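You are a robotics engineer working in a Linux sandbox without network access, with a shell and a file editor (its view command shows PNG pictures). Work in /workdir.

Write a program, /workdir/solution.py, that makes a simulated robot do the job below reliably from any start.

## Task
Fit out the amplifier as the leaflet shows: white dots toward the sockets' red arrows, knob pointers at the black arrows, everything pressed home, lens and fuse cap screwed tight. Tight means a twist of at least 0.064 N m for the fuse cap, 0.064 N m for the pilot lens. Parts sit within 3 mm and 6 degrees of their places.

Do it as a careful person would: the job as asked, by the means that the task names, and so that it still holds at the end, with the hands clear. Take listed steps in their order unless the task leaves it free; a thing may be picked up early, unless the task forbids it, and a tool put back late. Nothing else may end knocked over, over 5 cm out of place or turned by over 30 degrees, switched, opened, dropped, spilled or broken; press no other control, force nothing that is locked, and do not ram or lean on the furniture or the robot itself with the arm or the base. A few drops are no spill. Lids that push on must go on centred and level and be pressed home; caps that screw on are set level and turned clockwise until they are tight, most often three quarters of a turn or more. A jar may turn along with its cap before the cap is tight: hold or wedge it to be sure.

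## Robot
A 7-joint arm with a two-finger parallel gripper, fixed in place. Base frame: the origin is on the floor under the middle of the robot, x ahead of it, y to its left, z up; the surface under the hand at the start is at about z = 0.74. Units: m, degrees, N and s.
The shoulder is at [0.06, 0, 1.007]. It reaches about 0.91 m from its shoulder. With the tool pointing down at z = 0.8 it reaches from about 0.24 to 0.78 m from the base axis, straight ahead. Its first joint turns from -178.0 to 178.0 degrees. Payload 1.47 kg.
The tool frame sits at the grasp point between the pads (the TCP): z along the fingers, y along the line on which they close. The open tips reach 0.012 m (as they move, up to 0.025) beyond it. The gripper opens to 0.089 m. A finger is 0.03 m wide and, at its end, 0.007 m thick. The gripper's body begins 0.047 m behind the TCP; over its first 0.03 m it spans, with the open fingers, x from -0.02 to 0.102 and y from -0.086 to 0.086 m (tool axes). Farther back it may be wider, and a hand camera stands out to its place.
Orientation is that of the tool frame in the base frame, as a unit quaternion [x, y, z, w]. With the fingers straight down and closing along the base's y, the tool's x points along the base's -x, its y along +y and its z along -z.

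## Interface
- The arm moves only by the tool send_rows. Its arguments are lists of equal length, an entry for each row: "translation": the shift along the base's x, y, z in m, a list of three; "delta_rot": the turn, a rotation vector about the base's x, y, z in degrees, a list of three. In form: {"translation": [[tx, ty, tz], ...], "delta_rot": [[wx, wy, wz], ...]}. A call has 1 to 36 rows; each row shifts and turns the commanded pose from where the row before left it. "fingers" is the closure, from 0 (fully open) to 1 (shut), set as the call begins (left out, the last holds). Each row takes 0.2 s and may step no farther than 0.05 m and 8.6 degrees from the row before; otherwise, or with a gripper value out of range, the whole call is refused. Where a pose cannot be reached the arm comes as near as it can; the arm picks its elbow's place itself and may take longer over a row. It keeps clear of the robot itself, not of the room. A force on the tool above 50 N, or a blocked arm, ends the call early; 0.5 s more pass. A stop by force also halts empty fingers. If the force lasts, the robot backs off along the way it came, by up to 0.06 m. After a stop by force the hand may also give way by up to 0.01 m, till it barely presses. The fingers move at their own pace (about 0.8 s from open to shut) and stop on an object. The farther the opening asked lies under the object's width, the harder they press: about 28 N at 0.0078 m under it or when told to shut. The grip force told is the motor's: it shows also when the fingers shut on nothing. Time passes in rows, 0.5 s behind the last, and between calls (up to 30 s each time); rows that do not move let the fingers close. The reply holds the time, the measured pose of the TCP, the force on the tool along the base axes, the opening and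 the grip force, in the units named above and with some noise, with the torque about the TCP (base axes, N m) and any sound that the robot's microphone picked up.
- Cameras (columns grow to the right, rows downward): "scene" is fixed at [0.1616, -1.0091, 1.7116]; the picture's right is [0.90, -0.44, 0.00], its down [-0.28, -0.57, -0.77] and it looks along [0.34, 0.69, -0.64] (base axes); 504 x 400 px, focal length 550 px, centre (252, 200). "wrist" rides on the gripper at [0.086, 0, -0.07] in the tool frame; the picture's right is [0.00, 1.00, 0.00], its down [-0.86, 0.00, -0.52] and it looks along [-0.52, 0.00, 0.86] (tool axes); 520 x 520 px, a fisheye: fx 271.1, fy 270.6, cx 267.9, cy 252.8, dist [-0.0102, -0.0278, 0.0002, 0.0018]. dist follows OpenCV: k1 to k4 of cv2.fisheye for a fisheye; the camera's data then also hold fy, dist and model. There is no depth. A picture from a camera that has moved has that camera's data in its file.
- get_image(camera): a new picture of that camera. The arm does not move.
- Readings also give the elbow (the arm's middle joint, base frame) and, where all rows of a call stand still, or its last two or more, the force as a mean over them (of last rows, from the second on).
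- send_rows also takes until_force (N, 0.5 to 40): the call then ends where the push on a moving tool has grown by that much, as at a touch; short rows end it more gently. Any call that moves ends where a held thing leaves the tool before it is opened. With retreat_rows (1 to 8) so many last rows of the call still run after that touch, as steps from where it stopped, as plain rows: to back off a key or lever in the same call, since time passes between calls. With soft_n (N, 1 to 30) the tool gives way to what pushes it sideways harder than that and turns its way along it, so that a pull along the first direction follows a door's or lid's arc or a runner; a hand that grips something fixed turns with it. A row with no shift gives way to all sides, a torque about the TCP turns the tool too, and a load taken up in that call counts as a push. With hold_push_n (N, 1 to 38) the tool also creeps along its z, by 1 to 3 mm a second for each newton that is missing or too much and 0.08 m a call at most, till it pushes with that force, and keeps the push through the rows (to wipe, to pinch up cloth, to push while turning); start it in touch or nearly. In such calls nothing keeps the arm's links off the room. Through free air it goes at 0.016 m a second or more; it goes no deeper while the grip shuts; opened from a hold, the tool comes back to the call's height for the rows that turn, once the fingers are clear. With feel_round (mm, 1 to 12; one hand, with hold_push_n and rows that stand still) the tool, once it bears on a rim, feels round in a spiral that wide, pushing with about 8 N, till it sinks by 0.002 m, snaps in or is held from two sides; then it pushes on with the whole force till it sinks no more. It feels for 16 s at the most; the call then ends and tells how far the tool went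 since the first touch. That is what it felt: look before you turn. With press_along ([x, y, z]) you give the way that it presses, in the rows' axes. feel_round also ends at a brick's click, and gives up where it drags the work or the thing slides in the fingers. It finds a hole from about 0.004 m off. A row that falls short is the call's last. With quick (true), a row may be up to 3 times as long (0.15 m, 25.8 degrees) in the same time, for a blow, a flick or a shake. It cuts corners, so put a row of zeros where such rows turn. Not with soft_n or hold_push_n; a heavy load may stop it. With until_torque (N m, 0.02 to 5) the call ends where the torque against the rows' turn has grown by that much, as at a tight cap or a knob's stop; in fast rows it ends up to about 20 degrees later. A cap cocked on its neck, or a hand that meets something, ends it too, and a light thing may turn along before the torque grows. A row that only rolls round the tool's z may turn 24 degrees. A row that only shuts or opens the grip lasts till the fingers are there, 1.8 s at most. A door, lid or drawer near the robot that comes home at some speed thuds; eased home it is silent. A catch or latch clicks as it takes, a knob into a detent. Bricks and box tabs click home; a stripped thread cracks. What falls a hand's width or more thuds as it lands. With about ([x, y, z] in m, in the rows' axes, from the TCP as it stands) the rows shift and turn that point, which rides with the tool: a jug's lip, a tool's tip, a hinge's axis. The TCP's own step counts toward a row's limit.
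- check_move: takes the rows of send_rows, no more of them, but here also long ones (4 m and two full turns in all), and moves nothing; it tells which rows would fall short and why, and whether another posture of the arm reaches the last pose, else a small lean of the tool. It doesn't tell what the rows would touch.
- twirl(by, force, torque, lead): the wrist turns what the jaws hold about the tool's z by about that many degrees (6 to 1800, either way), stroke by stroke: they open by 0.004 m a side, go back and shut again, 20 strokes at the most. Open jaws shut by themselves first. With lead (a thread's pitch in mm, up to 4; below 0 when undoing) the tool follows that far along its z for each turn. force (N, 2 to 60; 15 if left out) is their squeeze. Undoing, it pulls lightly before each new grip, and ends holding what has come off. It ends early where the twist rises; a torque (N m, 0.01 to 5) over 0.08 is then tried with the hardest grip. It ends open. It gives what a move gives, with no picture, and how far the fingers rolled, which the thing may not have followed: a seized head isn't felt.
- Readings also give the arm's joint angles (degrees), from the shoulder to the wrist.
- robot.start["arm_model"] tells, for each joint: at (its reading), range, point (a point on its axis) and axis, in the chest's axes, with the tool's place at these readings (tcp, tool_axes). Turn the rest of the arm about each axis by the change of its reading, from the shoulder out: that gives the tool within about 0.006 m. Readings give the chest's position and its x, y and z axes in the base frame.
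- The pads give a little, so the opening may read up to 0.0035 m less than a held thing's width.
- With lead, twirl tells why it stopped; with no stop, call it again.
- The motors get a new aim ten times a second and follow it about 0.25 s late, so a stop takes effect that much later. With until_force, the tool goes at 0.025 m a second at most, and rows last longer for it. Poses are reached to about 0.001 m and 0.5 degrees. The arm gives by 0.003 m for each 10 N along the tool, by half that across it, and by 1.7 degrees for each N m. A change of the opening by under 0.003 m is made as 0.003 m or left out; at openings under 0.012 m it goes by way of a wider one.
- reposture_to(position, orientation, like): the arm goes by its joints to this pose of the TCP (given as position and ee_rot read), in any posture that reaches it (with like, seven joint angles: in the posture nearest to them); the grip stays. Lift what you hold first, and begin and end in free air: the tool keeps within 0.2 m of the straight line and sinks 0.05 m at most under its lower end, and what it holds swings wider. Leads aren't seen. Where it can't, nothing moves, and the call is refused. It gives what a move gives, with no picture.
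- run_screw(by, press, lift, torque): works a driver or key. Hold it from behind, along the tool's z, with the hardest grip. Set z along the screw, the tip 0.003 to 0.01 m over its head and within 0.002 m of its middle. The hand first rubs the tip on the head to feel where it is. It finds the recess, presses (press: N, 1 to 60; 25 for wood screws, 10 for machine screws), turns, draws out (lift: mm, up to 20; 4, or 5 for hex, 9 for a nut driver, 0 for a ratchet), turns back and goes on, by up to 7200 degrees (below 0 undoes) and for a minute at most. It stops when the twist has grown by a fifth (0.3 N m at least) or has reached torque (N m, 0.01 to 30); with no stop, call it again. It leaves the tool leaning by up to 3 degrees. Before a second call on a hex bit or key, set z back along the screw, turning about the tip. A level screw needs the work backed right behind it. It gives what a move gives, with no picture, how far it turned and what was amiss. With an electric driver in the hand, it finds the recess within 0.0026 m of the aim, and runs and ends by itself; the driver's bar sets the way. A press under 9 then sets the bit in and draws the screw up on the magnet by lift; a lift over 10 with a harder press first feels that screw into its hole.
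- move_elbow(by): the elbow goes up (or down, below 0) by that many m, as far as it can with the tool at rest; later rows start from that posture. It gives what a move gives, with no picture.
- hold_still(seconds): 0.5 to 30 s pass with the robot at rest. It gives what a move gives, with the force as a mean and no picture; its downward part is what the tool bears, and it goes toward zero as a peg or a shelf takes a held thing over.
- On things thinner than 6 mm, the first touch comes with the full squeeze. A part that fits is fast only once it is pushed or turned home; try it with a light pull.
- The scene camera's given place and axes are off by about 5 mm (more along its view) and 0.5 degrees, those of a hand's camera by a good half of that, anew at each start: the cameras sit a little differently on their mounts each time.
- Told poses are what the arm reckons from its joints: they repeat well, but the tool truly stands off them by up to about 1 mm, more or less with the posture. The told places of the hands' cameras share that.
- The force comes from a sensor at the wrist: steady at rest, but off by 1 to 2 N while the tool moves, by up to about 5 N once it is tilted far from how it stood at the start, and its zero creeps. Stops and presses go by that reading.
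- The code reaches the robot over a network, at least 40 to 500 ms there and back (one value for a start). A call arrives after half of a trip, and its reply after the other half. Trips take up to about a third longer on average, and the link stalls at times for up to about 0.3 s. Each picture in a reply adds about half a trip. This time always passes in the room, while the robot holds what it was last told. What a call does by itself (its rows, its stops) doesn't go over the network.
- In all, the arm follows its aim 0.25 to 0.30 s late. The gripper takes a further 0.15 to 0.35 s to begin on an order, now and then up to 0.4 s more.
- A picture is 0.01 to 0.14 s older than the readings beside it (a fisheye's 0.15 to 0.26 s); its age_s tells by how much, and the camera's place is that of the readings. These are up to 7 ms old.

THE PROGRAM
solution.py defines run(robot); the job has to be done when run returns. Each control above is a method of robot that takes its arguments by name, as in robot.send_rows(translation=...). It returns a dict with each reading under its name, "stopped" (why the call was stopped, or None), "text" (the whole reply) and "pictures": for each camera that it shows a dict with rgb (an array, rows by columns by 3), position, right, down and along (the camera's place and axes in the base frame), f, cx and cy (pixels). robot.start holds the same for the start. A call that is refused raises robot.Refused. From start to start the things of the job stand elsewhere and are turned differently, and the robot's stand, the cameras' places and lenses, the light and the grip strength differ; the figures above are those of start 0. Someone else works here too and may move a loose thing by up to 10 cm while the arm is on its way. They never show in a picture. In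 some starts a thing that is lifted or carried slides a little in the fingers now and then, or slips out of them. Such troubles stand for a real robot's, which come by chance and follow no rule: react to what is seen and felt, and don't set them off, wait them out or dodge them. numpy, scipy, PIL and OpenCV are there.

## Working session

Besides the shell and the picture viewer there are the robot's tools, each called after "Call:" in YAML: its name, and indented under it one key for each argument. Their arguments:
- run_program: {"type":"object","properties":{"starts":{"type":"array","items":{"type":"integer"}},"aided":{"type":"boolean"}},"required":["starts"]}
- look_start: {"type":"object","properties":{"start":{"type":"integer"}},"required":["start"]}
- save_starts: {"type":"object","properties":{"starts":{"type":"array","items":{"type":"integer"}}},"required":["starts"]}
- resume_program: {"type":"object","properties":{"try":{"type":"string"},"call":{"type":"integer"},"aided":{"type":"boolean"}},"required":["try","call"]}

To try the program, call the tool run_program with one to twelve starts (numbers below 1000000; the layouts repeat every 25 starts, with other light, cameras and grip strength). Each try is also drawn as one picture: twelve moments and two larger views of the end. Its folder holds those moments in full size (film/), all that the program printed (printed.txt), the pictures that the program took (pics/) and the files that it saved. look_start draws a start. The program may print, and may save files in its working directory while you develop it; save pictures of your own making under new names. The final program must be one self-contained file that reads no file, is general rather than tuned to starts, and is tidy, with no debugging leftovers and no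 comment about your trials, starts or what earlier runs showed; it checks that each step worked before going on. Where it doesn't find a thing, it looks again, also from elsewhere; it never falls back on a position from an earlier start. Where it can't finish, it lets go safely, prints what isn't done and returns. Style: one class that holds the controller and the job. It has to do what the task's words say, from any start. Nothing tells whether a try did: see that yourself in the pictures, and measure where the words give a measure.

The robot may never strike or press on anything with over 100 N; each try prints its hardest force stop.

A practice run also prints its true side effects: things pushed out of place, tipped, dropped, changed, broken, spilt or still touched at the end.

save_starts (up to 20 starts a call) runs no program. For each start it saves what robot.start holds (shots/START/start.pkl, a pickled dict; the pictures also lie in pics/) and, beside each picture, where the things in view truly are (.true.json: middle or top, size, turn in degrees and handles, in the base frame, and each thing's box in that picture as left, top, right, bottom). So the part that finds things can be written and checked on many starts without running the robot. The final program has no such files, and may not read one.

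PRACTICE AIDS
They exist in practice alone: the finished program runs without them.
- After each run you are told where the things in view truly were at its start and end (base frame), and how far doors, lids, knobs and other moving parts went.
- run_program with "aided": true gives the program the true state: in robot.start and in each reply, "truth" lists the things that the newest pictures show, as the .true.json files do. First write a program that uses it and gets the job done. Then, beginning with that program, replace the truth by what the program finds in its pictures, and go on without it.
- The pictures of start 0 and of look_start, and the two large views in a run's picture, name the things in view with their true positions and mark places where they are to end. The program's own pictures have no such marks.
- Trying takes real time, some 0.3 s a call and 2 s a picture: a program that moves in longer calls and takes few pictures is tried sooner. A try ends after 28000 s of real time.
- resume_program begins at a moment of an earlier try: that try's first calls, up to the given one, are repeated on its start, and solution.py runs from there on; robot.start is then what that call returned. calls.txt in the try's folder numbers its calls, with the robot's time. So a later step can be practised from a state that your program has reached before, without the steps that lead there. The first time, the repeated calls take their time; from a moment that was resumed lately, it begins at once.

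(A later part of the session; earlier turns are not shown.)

```bash
cd /workdir && cat src/50_see.py
```

```text
    # ------------------------------------------------------------------------------ finding parts

    def read(self, view):
        """Adds to a view how much each pixel speaks for each material, its edges, and how far it sees freely."""
        if hasattr(view, "votes"):
            return view
        groups = [(placed(self.bench, [box(*TABLE_TOP, 700, TABLE)]), ["table"]), (placed(self.bench, GROUND[1:]), ["board"]),
                  (placed(self.bench, HOLDERS), ["white", "board"]), (placed(self.bench, [LABEL]), ["white", "cream", "grey"]),
                  (placed(self.bench, [LEADS]), ["table", "red", "wine", "blue", "rust", "black", "grey"]),
                  (placed(self.amp, CHASSIS[:1]), ["plate", "gold", "black"]), (placed(self.amp, CHASSIS[1:]), ["black", "grey"]),
                  (placed(self.amp, FITTINGS), ["white", "black", "gold"]), (placed(self.bench, SURROUNDINGS), [])]
        view.rays = pixel_rays(view, 2)
        depth, which = cast(view.pose[:3, 3], view.rays, [solid for solids, _ in groups for solid in solids])
        size = view.rgb.shape[1::-1]
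        group = np.repeat([*range(len(groups)), len(groups) - 1], [len(solids) for solids, _ in groups] + [1])[which]
        group = cv2.resize(group.astype(np.uint8), size, interpolation=cv2.INTER_NEAREST)
        view.depth = cv2.resize(depth, size, interpolation=cv2.INTER_NEAREST) * view.mask
        view.free = view.depth.copy()

        smooth = cv2.GaussianBlur(view.rgb, (0, 0), 0.6)
        plain = [(group == index) & (view.depth > 0) & (view.depth < 500 + 1500 * (view.dist is None)) for index in (0, 1)]
        for pixels, tint in zip(plain[::-1], ((0.61, 0.51, 0.43), 1)):
            if pixels.sum() > 4000:
                tints = smooth[pixels][::5]
                brightness = tints.sum(1)
                low, high = np.percentile(brightness, (45, 80))
                self.white = tints[(brightness >= low) & (brightness <= high)].mean(0) / tint
        logs = np.log(smooth / np.float32(self.white) / 1.04 + 0.04)
        view.colour = colour = cv2.transform(logs, np.float32([[1 / 3, 1 / 3, 1 / 3], [1, -1, 0], [0, -1, 1]]))
        likely = {}
        for name, modes in COLOURS.items():
            modes = np.float32(modes)
            if name == "board" and plain[1].sum() > 4000:
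                modes[:, 1:3] += np.clip(np.median(colour[plain[1]][::5, 1:], 0) - modes[0, 1:3], -0.04, 0.04)
            squares = [cv2.transform(((colour - mode[:3]) / mode[3:]) ** 2, np.ones((1, 3), np.float32)) for mode in modes]
            likely[name] = sum(np.exp(-0.5 * square) / (2 * mode[3:].prod()) for square, mode in zip(squares, modes))
        glare = np.float32(600) * ((smooth.max(2) > 250) & (smooth.min(2) > 200))
        for name in ("cream", "white", "metal", "chrome", "gold"):
            likely[name] += glare * (2 if name == "cream" else 1)
        view.bare = np.float32((group == 0) & (likely["table"] > 20))
        behind = np.zeros(group.shape, np.float32)
        for index, (_, names) in enumerate(groups[:-1]):
            near = cv2.dilate((group == index).astype(np.uint8), np.ones((5, 5)))
            behind = np.maximum(behind, near * np.max([likely[name] for name in names], 0))
        likely["any"] = 10.0
        votes = np.array([likely[name] / (likely[name] + behind + 5 * (name != "any")) - 0.3 for name in MATERIALS])
        votes[:3] += (group == len(groups) - 1) * -np.minimum(votes[:3], 0)
        votes[3:] *= group != len(groups) - 1
        view.votes = np.float32(votes)

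        contrast = colour * np.float32([1, 2.5, 2.5])
        dx, dy = (cv2.Sobel(contrast, cv2.CV_32F, *order, scale=0.125) for order in ((1, 0), (0, 1)))
        view.slopes = np.dstack([(dx * dx).sum(2), 2 * (dx * dy).sum(2), (dy * dy).sum(2)])
        return view

    def hide(self, views, part):
        """Keeps the pixels that show other parts from counting for this one."""
        solids = self.part_solids(part)
        for view in views:
            covered = cast(view.pose[:3, 3], self.read(view).rays, solids)[1] >= 0
            view.free = view.depth * cv2.resize(np.uint8(~covered), view.depth.shape[::-1], interpolation=cv2.INTER_NEAREST)

    @staticmethod
    def evidence(kind, poses, view):
        """How much a view speaks for each pose of a part, and how much it could at best."""
        eye = view.pose[:3, 3]
        if kind.round:
            poses = along(poses[:, :3, 3], poses[:, :3, 2], eye - middle(kind, poses))
        sight = unit(np.einsum("nij,ni->nj", poses[:, :3, :3], eye - middle(kind, poses)))

        def locate(points):
            world = apply(poses, points).astype(np.float32)
            pixels = project(view, world)
            return pixels, sample(view.free, pixels) > np.linalg.norm(world - eye, axis=-1) - 8

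        spots, edges = kind.spots, kind.edges
        pixels, seen = locate(spots[:, :3])
        weight = spots[:, 6] * np.where(spots[:, 3:6].any(1), np.maximum(sight @ spots[:, 3:6].T, 0), 1)
        if kind is GUARD:
            ray = apply(invert(poses), eye)[:, None] - spots[:, :3]
            cross = spots[:, :2] + ray[..., :2] * ((100 - spots[:, 2]) / np.maximum(ray[..., 2], 1e-3))[..., None]
            weight *= (spots[:, 2] > 99) | (np.abs(cross) > (68, 22)).any(-1)
        pixels[..., 1] += spots[:, 7] * view.votes.shape[1]
        score = (seen * weight * sample(view.votes.reshape(-1, view.votes.shape[2]), pixels)).sum(1)
        shown = (seen * weight).sum(1) / weight.sum(1)

        pixels, seen = locate(edges[:, :3])
        tangent = project(view, apply(poses, edges[:, :3] + edges[:, 3:6])) - pixels
        facing = np.clip(5 * np.maximum(sight @ edges[:, 6:9].T, sight @ edges[:, 9:12].T), 0, 1)
        length = 4 * facing * edges[:, 12] * np.sqrt(np.maximum(1 - (sight @ edges[:, 3:6].T) ** 2, 0))
        tx, ty = np.moveaxis(unit(tangent), -1, 0)
        slopes = sample(view.slopes, pixels)
        across = np.sqrt(np.maximum(slopes[..., 0] * ty * ty - slopes[..., 1] * tx * ty + slopes[..., 2] * tx * tx, 0))
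        score += (seen * length * (across / (across + 0.08) - 0.25)).sum(1)
        return score, (0.7 * weight.sum(1) + 0.5 * length.sum(1)) * (0.25 + 0.75 * shown)

    def rate(self, kind, poses, views, support):
        """The evidence for poses of a part, less a forfeit where it would float or sink into its support."""
        score, upright = np.zeros(len(poses)), (lean(poses[:, :3, 2]) < 30) & (kind.standing is not None)
        for looks, which in ((kind.standing, upright), (kind, ~upright)):
            if which.any():
                found, possible = np.sum([self.evidence(looks, poses[which], view) for view in views], 0)
                score[which] = found / (possible + 1)
        score -= upright * (0.1 + lean(poses[:, :3, 2]) / 100)
        if support:
            resting = along(poses[:, :3, 3], poses[:, :3, 2], -Z) if kind.round else poses
            gaps = distance(apply(resting, kind.skin), support, 5.0)
            upper = kind.skin[:, 2] > kind.height / 2
            low, high = gaps[:, ~upper].min(1), gaps[:, upper].min(1)
            forfeit = 6 * np.maximum(-gaps.min(1) - 0.7, 0) + 2 * np.abs(np.minimum(low, high)) + 0.5 * np.abs(np.maximum(low, high))
            score -= forfeit / 250
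            if kind.round:
                centre = middle(kind, poses)
                raised = centre[:, 2] - self.ground(centre) - kind.radius
                score -= 0.008 * np.clip(raised - 4, 0, 20) * (lean(poses[:, :3, 2]) > 20)
        return score

    def refine(self, kind, at, views, support, spread, rounds=12):
        """Improves a pose by random search; the spread is that of shifts along and turns about its own axes."""
        rng, half = np.random.default_rng(0), pose(kind.height / 2 * Z)
        mean, root, best = np.zeros(6), np.diag(np.asarray(spread, float)), (-np.inf, at)
        for _ in range(rounds):
            noise = rng.standard_normal((24, 6))
            steps = mean + np.vstack([noise, -noise, np.zeros(6)]) @ root.T
            poses = at @ half @ pose(steps[:, :3]) @ turn(steps[:, 3:]) @ invert(half)
            scores = self.rate(kind, poses, views, support)
            order = np.argsort(-scores)[:10]
            if scores[order[0]] > best[0]:
                best = scores[order[0]], poses[order[0]]
            offsets = steps[order] - mean
            values, vectors = np.linalg.eigh(0.3 * root @ root.T + 0.06 * offsets.T @ offsets)
            mean, root = steps[order].mean(0), vectors * np.sqrt(np.maximum(values, 0))
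        return best

    def support(self, part):
        """What a part could rest on."""
        return placed(self.bench, GROUND + HOLDERS) + placed(self.amp, CHASSIS + FITTINGS) + self.part_solids(part)

    def ground(self, points):
        """The height of the table, the board or the chassis under points."""
        kit, amp = apply(invert(self.bench), points), apply(invert(self.amp), points)
        on_board = (np.abs(kit[..., 0] - 40) < 150) & (np.abs(kit[..., 1]) < 350)
        on_amp = (np.abs(amp[..., 0]) < 95) & (np.abs(amp[..., 1]) < 160)
        return self.bench[2, 3] + np.select([on_amp, on_board], [PLATE, BOARD], TABLE)

    def guesses(self, kind, spot):
        """Rough poses of a part whose key colour shows at a spot."""
        floor = np.array([spot[0], spot[1], self.ground(spot)])
        if kind is GUARD:
            yaw, x, z = grid(np.arange(0, 360, 10), (-24, -12, 0, 12, 24), (66, 78, 90))
            lying = turn(Z, yaw) @ turn(X, 90) @ pose(np.stack([-x, 0 * x, -z], -1))
            return pose(floor + 25 * Z) @ lying
        coloured = kind.spots[:, 7] == MATERIALS.index(kind.key)
        key = np.average(kind.spots[coloured, 2], weights=kind.spots[coloured, 6])
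        if kind.height > 40:
            yaw, tilt, slide = grid(np.arange(0, 360, 12), (90,), (-16, -8, 0, 8, 16) if kind.key in ("blue", "metal") else (0,))
        else:
            yaw, tilt, slide = grid(np.arange(0, 360, 20), (30, 90, 135, 165)[:1 if kind is KNOB else 4], (kind.height / 2 - key,))
        lying = pose(floor + kind.radius * Z) @ turn(Z, yaw) @ turn(Y, tilt) @ pose(-(key + slide)[:, None] * Z)
        x, y = grid((-6, 0, 6), (-6, 0, 6))
        return np.concatenate([lying, pose(floor + np.stack([x, y, 0 * x], -1))])

    def spots(self, kind, views, centre, reach):
        """Places within reach of the centre where the views show a part's key colour."""
        step = 3
        points = plan_view(pose(centre) @ pose(rot=self.bench[:3, :3]), reach[0], reach[1], step)
        points[..., 2] = self.ground(points) + kind.show
        beside = (points[..., 2] < PLATE - 20 + kind.show) | (max(reach) < 200)
        total, weights, found = 0, 0.05, []
        for view in views:
            pixels, away = project(view, points), view.pose[:3, 3] - points
            span = np.linalg.norm(away, axis=-1)
            weight = (sample(view.free, pixels) > span - 8) * (away[..., 2] / span) ** 6 * (300 / span) ** 2
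            votes = view.votes[[MATERIALS.index(kind.key), -1]]
            total, weights = total + weight[..., None] * sample(np.dstack(votes), pixels), weights + weight
        shares = total / weights[..., None]
        blurred = cv2.GaussianBlur(shares, (0, 0), min(kind.radius, 40) / 2.2 / step)
        if kind is SHIELD.standing:
            blurred = cv2.GaussianBlur(shares, (0, 0), 0.8) - 2 * blurred - 0.6
        for strength in cv2.split(blurred):
            peaks = (strength == cv2.dilate(strength, np.ones((7, 7)))) & (strength > -0.2) & (weights > 0.1) & beside
            found.append(points[peaks][np.argsort(-strength[peaks])])
        return np.vstack([found[0][:6 + 3 * kind.count], found[1][:8 * (kind.height < 40)]])

    def detect(self, part, views, centre, reach, refuted=()):
        """The best pose for a part within reach of the centre, and how well the views bear it out."""
        kind, support, rough = part.kind, self.support(part), []
        self.hide(views, part)
        likely = [at for at in (part.last if part.at is None else part.at, self.stand(kind)) if at is not None
                  and np.abs(apply(invert(pose(centre, self.bench[:3, :3])), middle(kind, at))[:2] / reach).max() < 1]
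        if kind.standing:
            likely += [pose(spot - kind.height * Z) for spot in self.spots(kind.standing, views, centre, reach)]
        for poses in [self.guesses(kind, spot) for spot in self.spots(kind, views, centre, reach)] + [at[None] for at in likely]:
            near = self.nearest(views, middle(kind, poses[0]))
            scores = self.rate(kind, poses, near, None) + 0.2 * (len(poses) == 1)
            for _ in range(3):
                index = scores.argmax()
                rough.append((scores[index], poses[index], near))
                scores[poses[:, :3, 2] @ poses[index, :3, 2] > 0.75] = -9
        rough = [guess for guess in rough if all(np.linalg.norm(middle(kind, guess[1]) - place) > 35 for place in refuted)]
        rough.sort(key=lambda guess: -guess[0])
        spread = [3, 3, 6 if kind.height > 40 else 3] + [8, 8, 12 * (kind is GUARD)]
        fits = [(*self.refine(kind, at, near, support, spread, 8), near) for score, at, near in rough[:12] if score > -1]
        fits.sort(key=lambda fit: distance(middle(kind, fit[1])[None], placed(self.bench, GROUND[1:]), 200)[0] / 1200 - fit[0])
        fits = [fit for fit in fits if np.linalg.norm(middle(kind, fit[1]) - middle(kind, fits[0][1])) < 60]
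        return max((self.polish(kind, at, near, support) for _, at, near in fits[:2]), key=lambda fit: fit[0], default=(0, None))

    def stand(self, kind):
        """The pose of the guard or the fuse in its stand on the board."""
        return self.bench @ STANDS[kind.name] if kind.name in STANDS else None

    def polish(self, kind, at, views, support):
        """The best pose near a rough one; a part that seems to stand is taken to stand straight."""
        for size in (2.0, 1.0):
            score, at = self.refine(kind, at, views, support, size * np.array([1, 1, 1, 3, 3, 3 * (kind is GUARD)]), 14)
        stand = self.stand(kind)
        if stand is not None and np.linalg.norm(middle(kind, at) - middle(kind, stand)) < 12 and lean(at[:3, 2]) < 20:
            return score, stand
        seats = np.vstack([apply(self.bench, [(x, y, BOARD + 1) for x, y in RINGS]),
                           apply(self.amp, [(x, y, VALVE_FOOT) for x, y in SOCKETS])])
        apart = np.linalg.norm(seats - at[:3, 3], axis=1)
        if kind.keyed and lean(at[:3, 2]) < 30 and apart.min() < 25:
            return score, pose(seats[apart.argmin()])
        if kind.round and lean(at[:3, 2]) < 40:
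            foot = middle(kind, at) * [1, 1, 0]
            foot[2] = self.ground(foot) + kind.keyed
            plumb = self.refine(kind, along(foot, Z, at[:3, 0]), views, support, [1.5, 1.5, 0, 0, 0, 0])
            ring = level(np.arange(0.0, 360, 30))
            rim = self.ground(plumb[1][:3, 3] + (kind.radius - 2) * ring)
            open_ground = np.abs(distance(plumb[1][:3, 3] + (kind.radius + 3) * ring + 3 * Z, support) - 3).max() < 0.5
            if plumb[0] > score - (0.2 if open_ground else 0.07) and rim.max() < foot[2] + 1:
                return plumb
        return score, at

    @staticmethod
    def nearest(views, point):
        """The views that show a point best."""
        def merit(view):
            away = view.pose[:3, 3] - point
            span = np.linalg.norm(away)
            ring = point + 20 * level(np.arange(0.0, 360, 60)) + 10 * Z
            return (sample(view.depth, project(view, ring)) > span - 45).mean() * away[2] / span ** 2
        ranked = sorted(views, key=merit, reverse=True)
        return [view for view in ranked[:3] if merit(view) >= 0.25 * merit(ranked[0])]


    def survey(self, sought=None, refuted=()):
        """Looks over the bench for the parts that aren't fitted yet, and for bare places on the table.

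        A part that has been missed is not sought at the refuted places. The fuse is so small that it is looked for
        in its stand from close by, and here only when it has been missed.
        """
        solids = self.solids() + placed(self.bench, [box(-500, 500, -600, 600, 600, 855)])
        views = [self.look(apply(self.bench, (x, y, BOARD)), 310, solids)
                 for x, y in ((-110, 0), (-110, 290), (160, 290), (170, 0), (150, -280), (-110, -280))]
        self.take_stock(views, sought, refuted)

    def check_rings(self, views, loose):
        """Finds the valves that stand in the rings on the board."""
        self.hide(views, None)
        for x, y in RINGS:
            at = self.bench @ pose((x, y, BOARD + 1))
            near = self.nearest(views, at[:3, 3])
            rated = [(self.refine(kind, at, near, None, (1, 1, 0, 0, 0, 0), 4)[0], kind) for kind in KINDS if kind.keyed]
            quality, kind = max(rated, key=lambda pair: pair[0])
            for part in [part for part in loose if part.kind is kind and part.at is None and quality > 0.56][:1]:
                part.at, part.quality = at, quality

    def take_stock(self, views, sought=None, refuted=()):
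        loose = [part for part in self.parts if not part.fitted and (part.kind is not FUSE or part is sought)]
        for part in loose:
            part.at, part.last = None, part.at
        self.check_rings(views, loose)
        for centre, reach in (((20, 0, 0), (330, 560)), ((0, 0, 0), (95, 160))):
            for part in loose:
                if part.at is None:
                    quality, at = self.detect(part, views, apply(self.bench, centre), reach, refuted if part is sought else ())
                    part.at, part.quality = at if quality > (0.25 if reach[0] > 200 else 0.4) else None, quality
        x0, x1, y0, y1 = TABLE_TOP
        x, y = grid(np.arange(x0 + 110, x1 - 100, 30), np.arange(y0 + 110, 520, 30))
        spots = apply(self.bench, np.stack([x, y, TABLE + 0 * x], -1))
        discs = spots[:, None] + np.vstack([radius * level(np.arange(0.0, 360, 15)) for radius in (15, 30, 45, 60)])
        bare = np.max([sample(view.bare * view.mask, project(view, discs)) for view in views], 0)
        self.bare = spots[bare.mean(1) > 0.97]
```

```bash
cd /workdir && cat src/55_marks.py src/60_plan.py
```

```text
    def locate(self, part):
        """Looks closely at a loose part from two sides, and at its neighbours; searches the bench if it is gone."""
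        kind, refuted = part.kind, []
        for _ in range(5):
            if part.at is None:
                self.survey(part, refuted)
            if part.at is None:
                continue
            target, solids, reach = middle(kind, part.at), self.solids(), 140 + kind.height / 2
            aslant = (kind.keyed or kind is FUSE) and lean(part.at[:3, 2]) < 20
            views = [self.look(target, reach, solids, 0.7 * aslant * unit(target * [1, 1, 0]) - Z)]
            views.append(self.look(target, reach, solids, apart_from=views))
            for radius in (15 + kind.height / 2, 150):
                quality, at = self.detect(part, views, target, (radius, radius))
                if quality > kind.least:
                    part.at, part.quality = at, quality
                    if np.linalg.norm(middle(kind, at) - target) < 40:
                        self.follow_neighbours(part, views)
                        return views
                    break
            else:
                part.at = None
                refuted.append(target)
        raise RuntimeError(f"the {kind.name} wasn't found")

    def follow_neighbours(self, part, views):
        for other in self.parts:
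            if other is not part and other.at is not None and not other.fitted and other.kind is not FUSE:
                centre = middle(other.kind, other.at)
                if np.linalg.norm(centre - middle(part.kind, part.at)) < 50 + other.kind.height / 2 + part.kind.height / 2:
                    quality, at = self.detect(other, views, centre, (40, 40))
                    if quality > other.kind.least and np.linalg.norm(middle(other.kind, at) - centre) < 50:
                        other.at = at

    def dot_in(self, view, part):
        """The heading of a standing valve's white dot, if the view shows it, and the heading that it is seen from."""
        at = along(part.at[:3, 3], part.at[:3, 2], view.pose[:3, 3] - part.at[:3, 3])
        shifts = np.arange(-2.5, 2.51, 0.1)
        scores = self.rate(part.kind.collar, at @ pose(np.outer(shifts, Y)), [self.read(view)], None)
        at = at @ pose(np.average(shifts, weights=np.exp(40 * (scores - scores.max()))) * Y)
        at = along(at[:3, 3], at[:3, 2], view.pose[:3, 3] - at[:3, 3])
        height, angle = np.meshgrid(np.arange(10, 36.1, 0.4), np.arange(-75, 75.1, 1.5), indexing="ij")
        band = sample(view.rgb / np.float32(self.white), project(view, apply(at, 15.5 * level(angle) + height[..., None] * Z))).min(2)
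        y, x = np.mgrid[-11:12, -11:12] * 0.4
        disc, ring = np.hypot(x, y) < 2.2, (np.hypot(x, y) > 3.7) & (np.hypot(x, y) < 4.6)
        inner = cv2.erode(band, disc.astype(np.uint8))
        outer = cv2.filter2D(band, -1, np.float32(ring / ring.sum()))
        contrast = (inner - outer) / (outer + 0.15) * (np.abs(height - part.kind.dot) < 4) * (np.abs(angle) < 58)
        i, j = np.unravel_index(contrast.argmax(), contrast.shape)
        facing = heading(at[:3, 0])
        self.dbg = band, contrast.max(), height[i, j]
        if contrast[i, j] < 0.25:
            return None, facing
        near = np.hypot(height - height[i, j], (angle - angle[i, j]) * 0.27) < 4.2
        weight = np.clip(band - (inner[i, j] + outer[i, j]) / 2, 0, inner[i, j] - outer[i, j]) * near
        return facing + np.average(angle, weights=weight), facing

    def find_dot(self, part):
        """Looks round a standing valve and turns its pose so that x points to its white dot."""
        solids, foot = self.solids(), part.at[:3, 3]
        headings, seen = np.arange(0, 360, 10), []
        side = heading(self.shoulder - foot)
        for _ in range(7):
            view = self.look(foot + part.kind.dot * Z + 15 * level(side), 150, solids, -level(side) - 1.1 * Z, aims=WIDE_AIMS)
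            dot, facing = self.dot_in(view, part)
            if dot is not None and (abs(wrap(dot - facing)) < 28 or abs(wrap(dot - side)) < 8):
                part.at = along(foot, part.at[:3, 2], level(dot))
                return
            seen += [facing, side]
            unseen = np.abs(wrap(headings[:, None] - np.array(seen))).min(1)
            side = dot if dot is not None else headings[np.minimum(unseen, 90).argmax()]
        raise RuntimeError(f"the {part.kind.name}'s dot wasn't seen")

    def end_is_closed(self, shield, end):
        """Looks at an end of a shield, given as a pose with z outward, for the lid with its small hole."""
        view = self.look(end[:3, 3], 150, self.solids(), -end[:3, 2] - 0.8 * Z, aims=WIDE_AIMS)
        x, y = grid(np.arange(-5, 5.1, 0.5), np.arange(-5, 5.1, 0.5))
        circles = np.array([2.4, 4.5, 7.2, 9.5])[:, None, None] * level(np.arange(0.0, 360, 15)) + np.stack([x, y, 0 * x], -1)[:, None, None]
        core, inner, outer, face = np.moveaxis(np.log(sample(view.rgb.sum(2), project(view, apply(end, circles))) + 30), 1, 0)
        low, high = np.percentile(outer - inner, (20, 80), axis=1)
        ratio = (np.maximum(low, -high) / (np.mean(np.abs(inner - core) + np.abs(face - outer), 1) + 0.04)).max()
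        self.dbg = ratio, unit(view.pose[:3, 3] - end[:3, 3]) @ end[:3, 2]
        return ratio > 0.7

    def find_open_end(self, shield):
        """Turns a shield's pose so that its foot is the open end."""
        ends = [shield.at @ pose(SHIELD.height * Z), shield.at @ turn(X, 180)]
        outlook = [distance(apply(end, 30 * Z)[None] + 20 * Z, self.solids(shield))[0]
                   + 30 * end[:3, 2] @ (3 * Z + unit((self.shoulder - end[:3, 3]) * [1, 1, 0])) for end in ends]
        which = np.argmax(outlook)
        if self.end_is_closed(shield, ends[which]) == bool(which):
            shield.at = ends[0] @ turn(X, 180)

    @staticmethod
    def pointer_in(view, at):
        """The heading of the dark line on a standing knob."""
        top, grey = apply(at, KNOB.height * Z), view.rgb.sum(2)
        along_line, across = np.arange(3, 8.6, 0.25), np.arange(-2.4, 2.41, 0.1)
        strip = along_line[:, None, None] * X + across[:, None] * Y
        frames = pose(top) @ turn(Z, np.arange(0, 360, 5))
        shades = sample(grey, project(view, apply(frames, strip.reshape(-1, 3)))).reshape(len(frames), *strip.shape[:2])
        light = np.median(shades)
        best = shades[..., np.abs(across) < 1].mean((1, 2)).argmin()
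        if shades[best].min(1).mean() > 0.8 * light:
            raise RuntimeError("a knob's pointer wasn't seen")
        frame = frames[best]
        for _ in range(3):
            shade = sample(grey, project(view, apply(frame, strip)))
            dark = np.maximum(0.8 * np.percentile(shade, 75, axis=1) + 0.2 * shade.min(1) - shade.T, 0)
            slope, offset = np.polyfit(along_line, across @ dark / (dark.sum(0) + 1e-6), 1)
            frame = frame @ pose(offset * Y) @ turn(Z, np.degrees(np.arctan(slope)))
        return heading(frame[:3, 0])

    def check_chassis(self):
        """Measures the chassis's place anew, since it stands loose."""
        view = self.look(apply(self.amp, (-55, 0, PLATE)), 215, self.solids())
        try:
            amp = self.register([view], self.amp)[0]
        except RuntimeError:
            rough = self.match_chassis(view, self.amp[:2, 3], 120, heading(self.amp[:, 0]) + np.arange(-20, 21, 2), 2)[1]
            amp = self.register([view], pose(self.amp[2, 3] * Z) @ rough)[0]
        amp[2, 3] = self.amp[2, 3]
        for part in self.parts:
            if part.fitted:
                part.at = amp @ invert(self.amp) @ part.at
        self.amp = amp

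    # ------------------------------------------------------------------------------ planning holds

    def ease(self, tools, opening, solids):
        """How awkward it is to bring the open hand to each of the tool poses and away again; inf where it can't."""
        shape, tools = tools.shape[:-2], tools.reshape(-1, 4, 4)
        slant, balls = lean(-tools[:, :3, 2]), hand_balls(opening)
        cost, live = np.full(len(tools), np.inf), np.flatnonzero(slant < 78)
        joints = np.zeros((len(tools), 7))
        joints[live], cost[live] = self.postures(tools[live], solids)
        gap, margin = np.full(len(tools), 5.0), 3.0 * (balls[:, 2] < -30)
        for back, up in ((0, 0), (12, 0), (28, 0), (STANDOFF, 0), (0, 18), (0, 45)):
            live = np.flatnonzero(np.isfinite(cost))
            if len(live) == 0:
                break
            frames = pose(up * Z) @ tools[live] @ pose(-back * Z)
            gap[live] = np.minimum(gap[live], clearance(frames, balls + np.outer(margin, (0, 0, 0, 1)), solids, 5.0))
            cost[gap < 0.8] = np.inf
            if back + up > 40:
                others, which = inverse(self.shoulder, frames)
                cost[np.setdiff1d(live, live[which[np.abs(others - joints[live[which]]).max(1) < 35]])] = np.inf
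        return (cost + (slant / 60) ** 2 + 0.12 * (5 - gap) ** 2).reshape(shape)

    def posture(self, tool, near):
        """The posture for a tool pose that is nearest to another."""
        joints = inverse(self.shoulder, tool[None])[0]
        apart = np.abs(joints - near).max(1)
        if not (apart < 50).any():
            raise RuntimeError("a place is out of the arm's reach")
        return joints[apart.argmin()]

    def approach(self, tool, standoff, solids, opening=None):
        """Goes to the standoff pose in a posture from which the tool pose is easily reached, and sets the fingers."""
        joints, cost = self.postures(tool[None], solids)
        if not np.isfinite(cost[0]):
            raise RuntimeError("a place is out of the arm's reach")
        if opening and abs(opening - self.opening) > 1:
            self.grip(opening)
        self.travel(self.posture(standoff, joints[0]), solids)
        if opening == 0:
            self.grip(0)

    def table_spots(self, part, count):
        """Handy places on the bare table."""
        solids = [solid for solid in self.solids(part) if solid[1][0] < 1000]
        spots = self.bare[distance(self.bare + 10 * Z, solids, 80) > 20 + part.kind.height / 2]
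        reach = np.linalg.norm((spots - self.shoulder)[:, :2], axis=1)
        cost = np.abs(reach - 470) + np.linalg.norm(spots - self.amp[:3, 3] - PLATE * Z, axis=1) / 3 - distance(spots + 10 * Z, solids, 90)
        chosen = []
        for spot in spots[np.argsort(cost)]:
            if len(chosen) < count and all(np.linalg.norm(spot - other) > 130 for other in chosen):
                chosen.append(spot)
        return pose(np.reshape(chosen, (-1, 3)))

    def plan_hop(self, part, goals, forfeits, solids):
        """The next hop that brings a part toward any of the goals, by way of the table where one hold won't do."""
        kind = part.kind
        starts = part.at @ kind.rolls
        rests = (self.table_spots(part, 3)[:, None] @ kind.rests).reshape(-1, 4, 4)
        take, put, lay = (self.ease(poses[:, None] @ kind.holds, kind.opening, solids) for poses in (starts, goals, rests))
        ends = put = put + forfeits
        for _ in range(2):
            onward = (lay + ends.min(0) + part.forfeits).min(1) + HOP
            ends = np.vstack([put, lay + onward[:, None]])
        total = take.min(0) + ends.min(0) + part.forfeits
        hold = total.argmin()
        end = ends[:, hold].argmin()
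        return SimpleNamespace(cost=total[hold], hold=hold, start=starts[take[:, hold].argmin()],
                               end=np.concatenate([goals, rests])[end], final=end < len(goals))

    def plan_screw(self, part, goal, solids):
        """The hop that sets a standing cap on its thread with room to turn it, and the angle of a stroke."""
        kind, step = part.kind, 5
        usable = np.flatnonzero(clearance(kind.holds, hand_balls(kind.opening), [box(-300, 300, -300, 300, -99, 0)]) > 0.8)
        holds, starts, ends = kind.holds[usable], part.at @ kind.rolls, goal @ turn(Z, np.arange(0, 360, step))
        take, put = (self.ease(poses[:, None] @ holds, kind.opening, solids) for poses in (starts, ends))
        joints = self.postures((ends[:, None] @ holds).reshape(-1, 4, 4), solids)[0].reshape(put.shape + (7,))
        smooth = np.where(np.abs(joints - np.roll(joints, 1, 0)).max(2) < 3 * step, 0, np.inf)
        worst, totals, strokes = put, [], np.arange(step, 121, step)
        for steps, stroke in enumerate(strokes, 1):
            worst = np.maximum(worst, np.roll(put, steps, 0) + np.roll(smooth, steps - 1, 0))
            totals.append(worst + 2 * part.forfeits[usable] + lean(-holds[:, :3, 2]) / 30 + (300 / stroke if stroke >= 25 else np.inf))
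        total = np.array(totals) + take.min(0)
        stroke, roll, hold = np.unravel_index(total.argmin(), total.shape)
        return SimpleNamespace(cost=total.min(), least=np.min(totals), hold=usable[hold], start=starts[take[:, hold].argmin()],
                               end=ends[roll], final=True, stroke=float(strokes[stroke]))

    def plan_fit(self, part, goal, solids):
        """The hop that takes a standing part to its place, turned just so unless it is a shield."""
        kind = part.kind
        starts, ends = part.at @ kind.rolls, goal @ kind.rolls
        take, put = (self.ease(poses[:, None] @ kind.holds, kind.opening, solids) for poses in (starts, ends))
        put += 2 * part.forfeits + lean(-kind.holds[:, :3, 2]) / 15
        total = put + (take.min(0) if kind is SHIELD else take)
        roll, hold = np.unravel_index(total.argmin(), total.shape)
        return SimpleNamespace(cost=total.min(), least=put.min(), hold=hold, end=ends[roll], final=True,
                               start=starts[take[:, hold].argmin() if kind is SHIELD else roll])

    def plan_nudge(self, part, solids):
        """The best way for the shut fingers to roll a lying part aside or to push it lengthways: a tool pose and a shift."""
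        kind, best = part.kind, (np.inf, None, None)
        axis, centre = unit(part.at[:3, 2] * [1, 1, 0]), middle(kind, part.at)
        crests = apply(part.at, np.outer(kind.anchors, Z)) + kind.widths[0] / 2 * Z
        options = [(crests, 28 * way, 14 * way) for way in (np.cross(Z, axis), np.cross(axis, Z))]
        options += [([centre - (kind.height / 2 + 13) * way - 5 * Z], (run + 6) * way, run * way) for way in (axis, -axis) for run in (20, 45)]
        azimuth, slant, roll = grid(np.arange(0, 360, 45), (0, 15, 30), (0, 180))
        skin = apply(along(part.at[:3, 3], part.at[:3, 2], Z), kind.skin)
        upper, tried = skin[skin[:, 2] > centre[2] - 4], [way for place, way in part.nudges if np.linalg.norm(place - centre) < 8]
        for tips, shift, travel in options:
            gaps = distance(skin + 3 * Z + np.linspace(0, 1, 5)[:, None, None] * travel, solids).min(1)
            if gaps.min() < min(gaps[0], 0) - 1 or any(way @ unit(shift) > 0.9 for way in tried):
                continue
            side = unit(shift) if tips is crests else np.cross(Z, axis)
            hands = along((0, 0, 0), -(turn(Z, azimuth) @ turn(Y, slant))[:, :3, 2], side) @ turn(Z, roll) @ pose(-fingertips(0) * Z)
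            tools = (pose(tips)[:, None] @ hands).reshape(-1, 4, 4)
            cost = np.max([self.ease(pose(share * shift) @ tools, 0, solids) for share in (0, 0.5, 1)], 0) + np.tile(slant, len(tips)) / 10
            afterwards = self.ease((pose(travel) @ part.at @ kind.rolls)[:, None] @ kind.holds, kind.opening, solids).min()
            room = distance(upper + travel + 8 * Z, solids, 20).mean()
            total = cost.min() + min(afterwards, 12) - room
            if total < best[0]:
                best = total, tools[cost.argmin()], shift
        return best[1:]

    def stands(self, part, solids):
        """Poses elsewhere in which a part can stand and be taken from above, and what each hold of it there forfeits."""
        kind = part.kind
        if kind.keyed:
            places = self.bench @ pose([(x, y, BOARD + 1) for x, y in RINGS])
            column = np.array([(0, 0, z, kind.radius) for z in range(32, 130, 10)])
            places = places[clearance(places, column, self.part_solids(part)) > 3]
        else:
            places = self.table_spots(part, 3)
        if lean(part.at[:3, 2]) < 8:
            places = places[np.linalg.norm((places - part.at)[:, :3, 3], axis=1) > 30]
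        if len(places) == 0:
            raise RuntimeError(f"no place to stand the {kind.name}")
        if kind in (GUARD, FUSE):
            return (places[:, None] @ kind.rests).reshape(-1, 4, 4), 0
        goals, slant = places[:, None] @ kind.rolls, lean(-kind.holds[:, :3, 2])
        onward = self.ease(goals[:, ::3, None] @ kind.holds[slant < 1], kind.opening, solids).min(2)
        forfeits = np.minimum(onward, 4).mean(1) + np.where(np.isfinite(onward).any(1), 0, 6)
        goals, forfeits = goals.reshape(-1, 4, 4), np.repeat(forfeits, len(kind.rolls))
        if kind.height < 30:
            tipped = goals @ pose(Z) @ resting(kind, turn(Y, -28))
            goals, forfeits = np.concatenate([goals, tipped]), np.concatenate([forfeits, forfeits + 2])
        return goals, forfeits[:, None] + kind.keyed * slant / 45
```

```bash
cd /workdir && cat src/70_skills.py src/80_job.py src/90_run.py
```

```text
    # ------------------------------------------------------------------------------ skills

    def take(self, part, hop):
        """Grips a part as planned and lifts it."""
        kind, hold, width = part.kind, part.kind.holds[hop.hold], part.kind.widths[hop.hold]
        tool = hop.start @ hold
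        standoff = tool @ pose(-STANDOFF * Z)
        self.hop, hop.part = hop, part
        self.approach(tool, standoff, self.solids(), kind.opening)
        self.confirm(part)
        if self.move(tool, step=5, until_force=7):
            if np.linalg.norm((self.tool() - tool)[:3, 3]) > 3.5:
                self.move(standoff)
                raise RuntimeError(f"the fingers met something on their way to the {kind.name}")
            self.shift(Z)
        self.grip(width - 9)
        if abs(self.width() + 1 - width) > min(4.5, width / 2):
            self.grip(kind.opening)
            self.move(standoff)
            raise RuntimeError(f"the fingers missed the {kind.name}")
        self.in_hand = pose((invert(self.tool()) @ tool)[:3, 3] * [1, 0, 1]) @ invert(hold)
        self.held, self.held_width, part.at = part, self.width(), None
        self.load = np.c_[apply(self.in_hand, kind.skin), np.full(len(kind.skin), 2.0)]
        self.heard.discard("snap")
        if self.shift(40 * Z, step=5, until_force=15):
            self.check_hold()
            raise RuntimeError(f"the {kind.name} didn't come free")
        self.check_hold()

    def confirm(self, part):
        """Makes sure from the standoff that a part still lies where it was seen."""
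        view = self.snap()
        self.hide([view], part)
        quality, at = self.refine(part.kind, part.at, [view], self.support(part), (2, 2, 2, 2, 2, 0))
        centre = middle(part.kind, part.at)
        off = np.linalg.norm(np.cross(middle(part.kind, at) - centre, unit(centre - view.pose[:3, 3])))
        self.dbg = quality, off
        if part.forfeits[self.hop.hold] == part.kind.forfeits[self.hop.hold] and (quality < 0.2 or off > 5):
            raise RuntimeError(f"the {part.kind.name} has been moved")

    def check_hold(self):
        """Notes where a part that has slipped out will have landed."""
        if self.width() < self.held_width - 3:
            part, at = self.held, self.tool() @ self.in_hand
            part.at = pose((self.ground(middle(part.kind, at)) - apply(at, part.kind.skin)[:, 2].min()) * Z) @ at
            self.held, self.load = None, np.zeros((0, 4))
            raise RuntimeError(f"the {part.kind.name} slipped out of the fingers")

    def above(self, goal):
        """How far the held part is above a pose."""
        return (self.tool() @ self.in_hand - goal)[2, 3]

    def lower(self, goal, entry):
        """Carries the held part over a pose and lowers it till it touches, which it may from the entry height on."""
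        tool = goal @ invert(self.in_hand)
        self.approach(tool, pose((entry + 28) * Z) @ tool, self.solids())
        self.check_hold()
        if not self.move(pose((entry + 4) * Z) @ tool, step=5, until_force=5):
            self.move(pose(-6 * Z) @ tool, step=1.2, until_force=4)
        self.check_hold()

    def probe(self, goal, lengthways, sideways):
        """Lifts the held part a little and lowers it again, so far aside of a pose; tells how high it lands."""
        tool = goal @ invert(self.in_hand)
        across, height = unit(tool[:3, 1] * [1, 1, 0]), self.above(goal)
        aside = pose(lengthways * np.cross(Z, across) + sideways * across) @ tool
        heights = np.linspace(height + 4, -6, min(int(height / 1.2) + 8, 30))
        self.follow(np.concatenate([[pose(4 * Z) @ self.aim], pose(np.outer(heights, Z)) @ aside]), until_force=4)
        self.check_hold()
        return self.above(goal)

    def seat(self, goal, entry, rim, force=0):
        """Lowers the held part into its place; while it lands higher than the rim height, pushes or tries again a little aside."""
        self.lower(goal, entry)
        for aside in [(0, 0)] + PROBES:
            if any(aside):
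                self.probe(goal, *aside)
            if force and self.above(goal) > rim:
                self.push(force, self.above(goal) - rim / 2)
                self.check_hold()
            if self.above(goal) < rim:
                return
        raise RuntimeError(f"the {self.held.kind.name} didn't go into its place")

    def let_go(self, at):
        """Opens the fingers round the held part, which is then at that pose, and draws back."""
        part = self.held
        self.grip(part.kind.opening)
        part.at, self.held, self.load = at, None, np.zeros((0, 4))
        self.move(self.aim @ pose(-STANDOFF * Z), step=10)

    def set_down(self, at):
        """Puts the held part down: a standing valve in its ring, anything else on the ground."""
        kind = self.held.kind
        if (kind.keyed or kind in (GUARD, FUSE)) and lean(at[:3, 2]) < 1:
            self.seat(at, 13 if kind.round else 26, 6)
        else:
            self.lower(at, 4)
        self.let_go(at)

    def nudge(self, part):
        """Rolls or pushes a part that the fingers can't get round a little way into the open."""
        tool, shift = self.plan_nudge(part, self.solids(part)) if part.kind.round else (None, None)
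        if tool is None:
            raise RuntimeError(f"no way to take the {part.kind.name}")
        part.nudges.append((middle(part.kind, part.at), unit(shift)))
        self.approach(tool, pose(45 * Z) @ tool, self.solids(), 0)
        if not self.move(pose(8 * Z) @ tool, step=5, until_force=4):
            self.move(pose(-3 * Z) @ tool, step=0.8, until_force=2.5)
        if abs(unit(shift) @ part.at[:3, 2]) < 0.3:
            self.shift(shift, step=1.2, still=3, hold_push_n=4, press_along=[0, 0, -1])
        else:
            self.shift(shift, step=1.6, until_force=8)
            self.shift(-2 * unit(shift))
        self.shift(6 * Z, step=1)
        self.shift(40 * Z)

    def twist(self, axis, degrees, step=5.0, rise=0.0, **options):
        """Turns the hand about an upright axis."""
        shares = np.linspace(0, 1, int(np.clip(np.ceil(abs(degrees) / step), 1, 36)) + 1)[1:]
        return self.follow(pose(axis + np.outer(rise * shares, Z)) @ turn(Z, degrees * shares) @ pose(-axis) @ self.aim, **options)

    def torque(self, axis):
        """The torque on the tool about an upright axis."""
        force = self.rest()
        return self.reading["moment"][2] + np.cross(self.tool()[:3, 3] - axis, force)[2] / 1000

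    def turned(self, start):
        """How far the hand has turned clockwise since it was at a pose."""
        return wrap(heading((start @ invert(self.aim))[:, 0]))

    def catch_thread(self, hop, entry, rim):
        """Sets the held cap on its neck and turns it till it withstands a light pull; tells where the turn began."""
        axis = hop.end[:3, 3]
        self.lower(hop.end, entry)
        for aside in [(0, 0)] + PROBES:
            if (self.probe(hop.end, *aside) if any(aside) else self.above(hop.end)) < rim:
                start = self.aim
                self.shift(-1.2 * Z)
                cocked = self.twist(axis, -min(hop.stroke, 50), step=3, until_torque=0.1)
                if not cocked and self.shift(6 * Z, step=0.5, until_force=4):
                    return start
                self.twist(axis, self.turned(start))
        raise RuntimeError(f"the {self.held.kind.name} didn't catch its thread")

    def tighten(self, axis, start, stroke, zero):
        """One stroke on a thread, in small steps once it gets stiff; tells whether the cap is tight."""
        stiff = False
        while stroke - self.turned(start) > 1.5:
            left = stroke - self.turned(start)
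            if stiff:
                stopped = self.twist(axis, -min(left, 3))
            else:
                stopped = self.twist(axis, -left, rise=-left * LEAD / 360, until_torque=0.09)
            torque = self.torque(axis) - zero
            log("STROKE %.0f %s %.3f" % (self.turned(start), stopped, torque), self.reading["force"], self.width())
            if torque > TIGHT:
                return True
            stiff = stopped or torque > TIGHT / 2
        return False

    def push(self, limit, depth):
        """Presses straight down till something snaps home, the force reaches the limit or the tool has sunk so deep.

        The arm gives outward under the load, so the aim leans toward the shoulder and yields to any side force.
        """
        zero, force, start = self.rest(), np.zeros(3), self.tool()
        inward = unit((self.shoulder - start[:3, 3]) * [1, 1, 0])
        for _ in range(14):
            if force[2] > limit - 1.5 or "snap" in self.heard or (start - self.tool())[2, 3] > depth:
                break
            step = min(0.6 * (limit - force[2]), 5 if limit > 20 else 2.5)
            self.shift(step * (0.3 * inward - Z) + 0.3 * force * [1, 1, 0], step=2, still=2)
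            force = self.reading["force"] - zero
        self.move(self.tool(), step=4)

    def press(self, point, force=0):
        """Touches a point from above with the shut fingertips, and presses on it with up to that force.

        Tells how far above the point the tips came to rest.
        """
        solids = [solid for solid in self.solids() if distance(point[None] - 2 * Z, [solid])[0] > 0]
        slant, roll = grid((0, 10, 20), np.arange(0, 360, 15))
        outward = unit((point - self.shoulder) * [1, 1, 0])
        tools = along(point, np.tan(np.radians(slant))[:, None] * outward - Z, level(roll)) @ pose(-fingertips(0) * Z)
        tool = tools[(self.ease(pose(6 * Z) @ tools, 0, solids) + slant).argmin()]
        self.approach(tool, pose(25 * Z) @ tool, self.solids(), 0)
        if not self.move(pose(9 * Z) @ tool, step=5, until_force=5):
            self.move(pose(-8 * Z) @ tool, step=0.6, until_force=3)
        if force:
            self.push(force, 12)
        height = (self.tool() - tool)[2, 3]
        self.move(pose(25 * Z) @ tool, step=10)
        return height

    # ------------------------------------------------------------------------------ fetching a part

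    def examine(self, part):
        views = self.locate(part)
        if part.kind is SHIELD:
            self.find_open_end(part)
        return views

    def plan_stand(self, part):
        solids = self.solids(part)
        hop = self.plan_hop(part, *self.stands(part, solids), solids)
        hop.final = False
        return hop

    def make_room(self, part):
        """Moves a neighbour that keeps the fingers from a part, or else nudges the part itself."""
        kind = part.kind
        tools = (part.at @ kind.rolls)[:, None] @ kind.holds
        for other in self.parts:
            if other is part or other.fitted or other.at is None:
                continue
            if distance(apply(other.at, other.kind.skin), placed(part.at, kind.solids), 60).min() < 50:
                if np.isfinite(self.ease(tools, kind.opening, self.solids(part, other)).min()) and np.isfinite(self.plan_stand(other).cost):
                    self.examine(other)
                    hop = self.plan_stand(other)
                    if np.isfinite(hop.cost):
                        self.take(other, hop)
                        return self.set_down(hop.end)
        self.nudge(part)

    def fetch(self, part, goal):
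        """Takes a part in a hold that suits its place, after standing it up or giving it room where need be."""
        kind, moved = part.kind, False
        for _ in range(10):
            views = self.examine(part)
            solids = self.solids(part)
            if kind in (GUARD, FUSE):
                hop = self.plan_hop(part, goal @ kind.rolls, lean(-kind.holds[:, :3, 2]) / 20, solids)
            elif lean(part.at[:3, 2]) < 8:
                if kind.keyed:
                    self.find_dot(part)
                elif kind is KNOB:
                    part.at = along(part.at[:3, 3], Z, sum(level(self.pointer_in(view, part.at)) for view in views))
                hop = (self.plan_screw if kind in (CAP, LENS) else self.plan_fit)(part, goal, solids)
                if not np.isfinite(hop.least):
                    raise RuntimeError(f"the hand can't reach the {kind.name}'s place")
                if not np.isfinite(hop.cost) or (hop.cost > hop.least + 4 and not moved):
                    other = self.plan_stand(part)
                    hop, moved = other if np.isfinite(other.cost) else hop, True
            else:
                hop = self.plan_stand(part)
            if not np.isfinite(hop.cost):
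                self.make_room(part)
                continue
            self.take(part, hop)
            if hop.final:
                return hop
            self.set_down(hop.end)
        raise RuntimeError(f"the {kind.name} couldn't be taken the right way")

    # ------------------------------------------------------------------------------ the steps

    def press_home(self, part):
        height = self.press(apply(part.at, part.kind.height * Z), 42)
        if not -4 < height < (3 if "snap" in self.heard else 1.5):
            raise RuntimeError(f"the {part.kind.name} isn't home")

    def push_on(self, part, goal, entry, rim):
        """Sets a valve, the capacitor, a shield or the guard in its place and presses it home."""
        self.seat(self.fetch(part, goal).end, entry, rim, 11)
        self.let_go(goal)
        self.press_home(part)

    def insert_fuse(self, part, goal, entry, rim):
        self.seat(self.fetch(part, goal).end, entry, rim)
        self.let_go(goal)
        if abs(self.press(apply(goal, FUSE.height * Z))) > 3.5:
            raise RuntimeError("the fuse isn't in its holder")

    def screw_on(self, part, goal, entry, rim):
        """Sets the lens or the fuse cap on its neck and turns it, stroke by stroke, till it is tight."""
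        hop = self.fetch(part, goal)
        start = self.catch_thread(hop, entry, rim)
        axis, width, total = goal[:3, 3], part.kind.widths[hop.hold], 0.0
        part.at, self.held, self.load = goal, None, np.zeros((0, 4))
        while total < 1500:
            total += self.turned(start)
            self.grip(part.kind.opening)
            self.twist(axis, self.turned(start), step=8)
            zero = self.torque(axis)
            self.grip(width - 9)
            if abs(self.width() - width) > 4.5:
                break
            if self.tighten(axis, start, hop.stroke, zero):
                log("TIGHT", total + self.turned(start))
                self.held = part
                self.let_go(goal)
                if abs(self.press(apply(goal, part.kind.height * Z)) + 0.5) > 2:
                    raise RuntimeError(f"the {part.kind.name} isn't down on its seat")
                return
        self.grip(part.kind.opening)
        raise RuntimeError(f"the {part.kind.name} didn't get tight")

    def fit_knob(self, part, goal, entry, rim):
        """Sets a knob on its shaft, turns it till its pointer is right and presses it home."""
        hop = self.fetch(part, goal)
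        self.seat(hop.end, entry, rim, 11)
        tool = self.aim
        self.let_go(goal)
        for _ in range(4):
            view = self.look(apply(goal, KNOB.height * Z), 130, self.solids())
            error = wrap(self.pointer_in(view, goal) - heading(goal[:3, 0]))
            log("POINTER", error, truth_of(self, KNOB, goal[:3, 3]))
            if abs(error) < 2.5:
                return self.press_home(part)
            self.approach(tool, tool @ pose(-STANDOFF * Z), self.solids(), KNOB.opening)
            self.move(pose(Z) @ tool, step=5, until_force=5)
            self.grip(KNOB.widths[0] - 9)
            self.twist(goal[:3, 3], -np.clip(error, -15, 15), step=2, until_torque=0.1)
            self.grip(KNOB.opening)
            self.move(self.aim @ pose(-STANDOFF * Z), step=10)
        raise RuntimeError("a knob's pointer isn't at its arrow")

    # ------------------------------------------------------------------------------ the job

    def steps(self):
        """The leaflet's steps: the kind of part, its pose on the chassis, how it is fitted, and two heights above that pose.

        From the first of them on the part may touch; below the second it has found its way in.
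        """
        valves = zip((RECTIFIER, CAPACITOR, PREAMP, PREAMP, POWER, POWER), SOCKETS)
        return ([(kind, pose((*place, VALVE_FOOT)) @ HALF_TURN, self.push_on, 13, 7) for kind, place in valves]
                + [(SHIELD, pose((*place, 805)), self.push_on, 72, 8) for place in SOCKETS[2:4]]
                + [(GUARD, pose((*np.mean(BUSHES, 0), 803)) @ turn(Z, 90), self.push_on, 50, 9),
                   (FUSE, pose((*HOLDER, 806)), self.insert_fuse, 19, 12),
                   (LENS, pose((*LAMP, 807)), self.screw_on, 12, 5.2),
                   (CAP, pose((*HOLDER, 818)), self.screw_on, 22, 5.6)]
                + [(KNOB, pose((*place, 806)), self.fit_knob, 15, 8) for place in SHAFTS])

    def recover(self):
        """Frees the hand after a step has gone wrong; a part that it holds goes back to where it came from."""
        self.rest()
        self.aim = self.tool()
        if self.hop is not None:
            holds = self.hop.part.kind.holds
            self.hop.part.forfeits += 1.5 * (holds[:, :3, 2] @ holds[self.hop.hold, :3, 2] > 0.99)
        if self.held is not None:
            try:
                self.check_hold()
                self.shift(70 * Z, step=5, until_force=25)
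                self.check_hold()
                self.set_down(self.hop.start)
            except RuntimeError:
                if self.held is not None:
                    self.shift(-150 * Z, step=4, until_force=4)
                    self.let_go(self.tool() @ self.in_hand)
        self.shift(30 * Z, step=5, until_force=15)
        self.hop = None

    def carry_out(self, kind, place, method, entry, rim):
        """Does one step, with whichever loose part of its kind is handiest, and tries again where it goes wrong."""
        parts = [part for part in self.parts if part.kind is kind and not part.fitted]
        parts.sort(key=lambda part: 200 if part.at is None else lean(part.at[:3, 2]))
        for attempt in range(6):
            part = parts[0]
            try:
                self.check_chassis()
                method(part, self.amp @ place, entry, rim)
            except (RuntimeError, self.robot.Refused) as trouble:
                print(f"{trouble}; trying again")
                self.recover()
                if attempt % 2 and (part.at is None or np.linalg.norm((part.at - self.amp @ place)[:3, 3]) > 30):
                    parts.append(parts.pop(0))
            else:
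                part.fitted, self.hop = True, None
                return True
        return False

    def secure(self):
        """Presses the guard, the shields and the knobs home anew when something was heard to pop loose."""
        if "pop" in self.heard:
            self.heard.clear()
            for part in self.parts:
                if part.fitted and part.kind in (GUARD, SHIELD, KNOB):
                    self.press_home(part)
                    self.heard.discard("snap")

    def work(self):
        """Does the leaflet's steps in their order, and prints those that are left undone."""
        steps = self.steps()
        try:
            self.find_kit()
            self.survey()
            while steps and self.carry_out(*steps[0]):
                steps.pop(0)
                self.secure()
        except (RuntimeError, self.robot.Refused) as trouble:
            print(f"stopped: {trouble}")
        if self.held is not None:
            self.shift(-250 * Z, step=8, until_force=4)
            self.grip(self.held.kind.opening)
        self.shift(80 * Z, until_force=15)
        print("not done: " + ", ".join(step[0].name for step in steps) if steps else "the amplifier is fitted out")


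def run(robot):
    AmplifierJob(robot).work()
```

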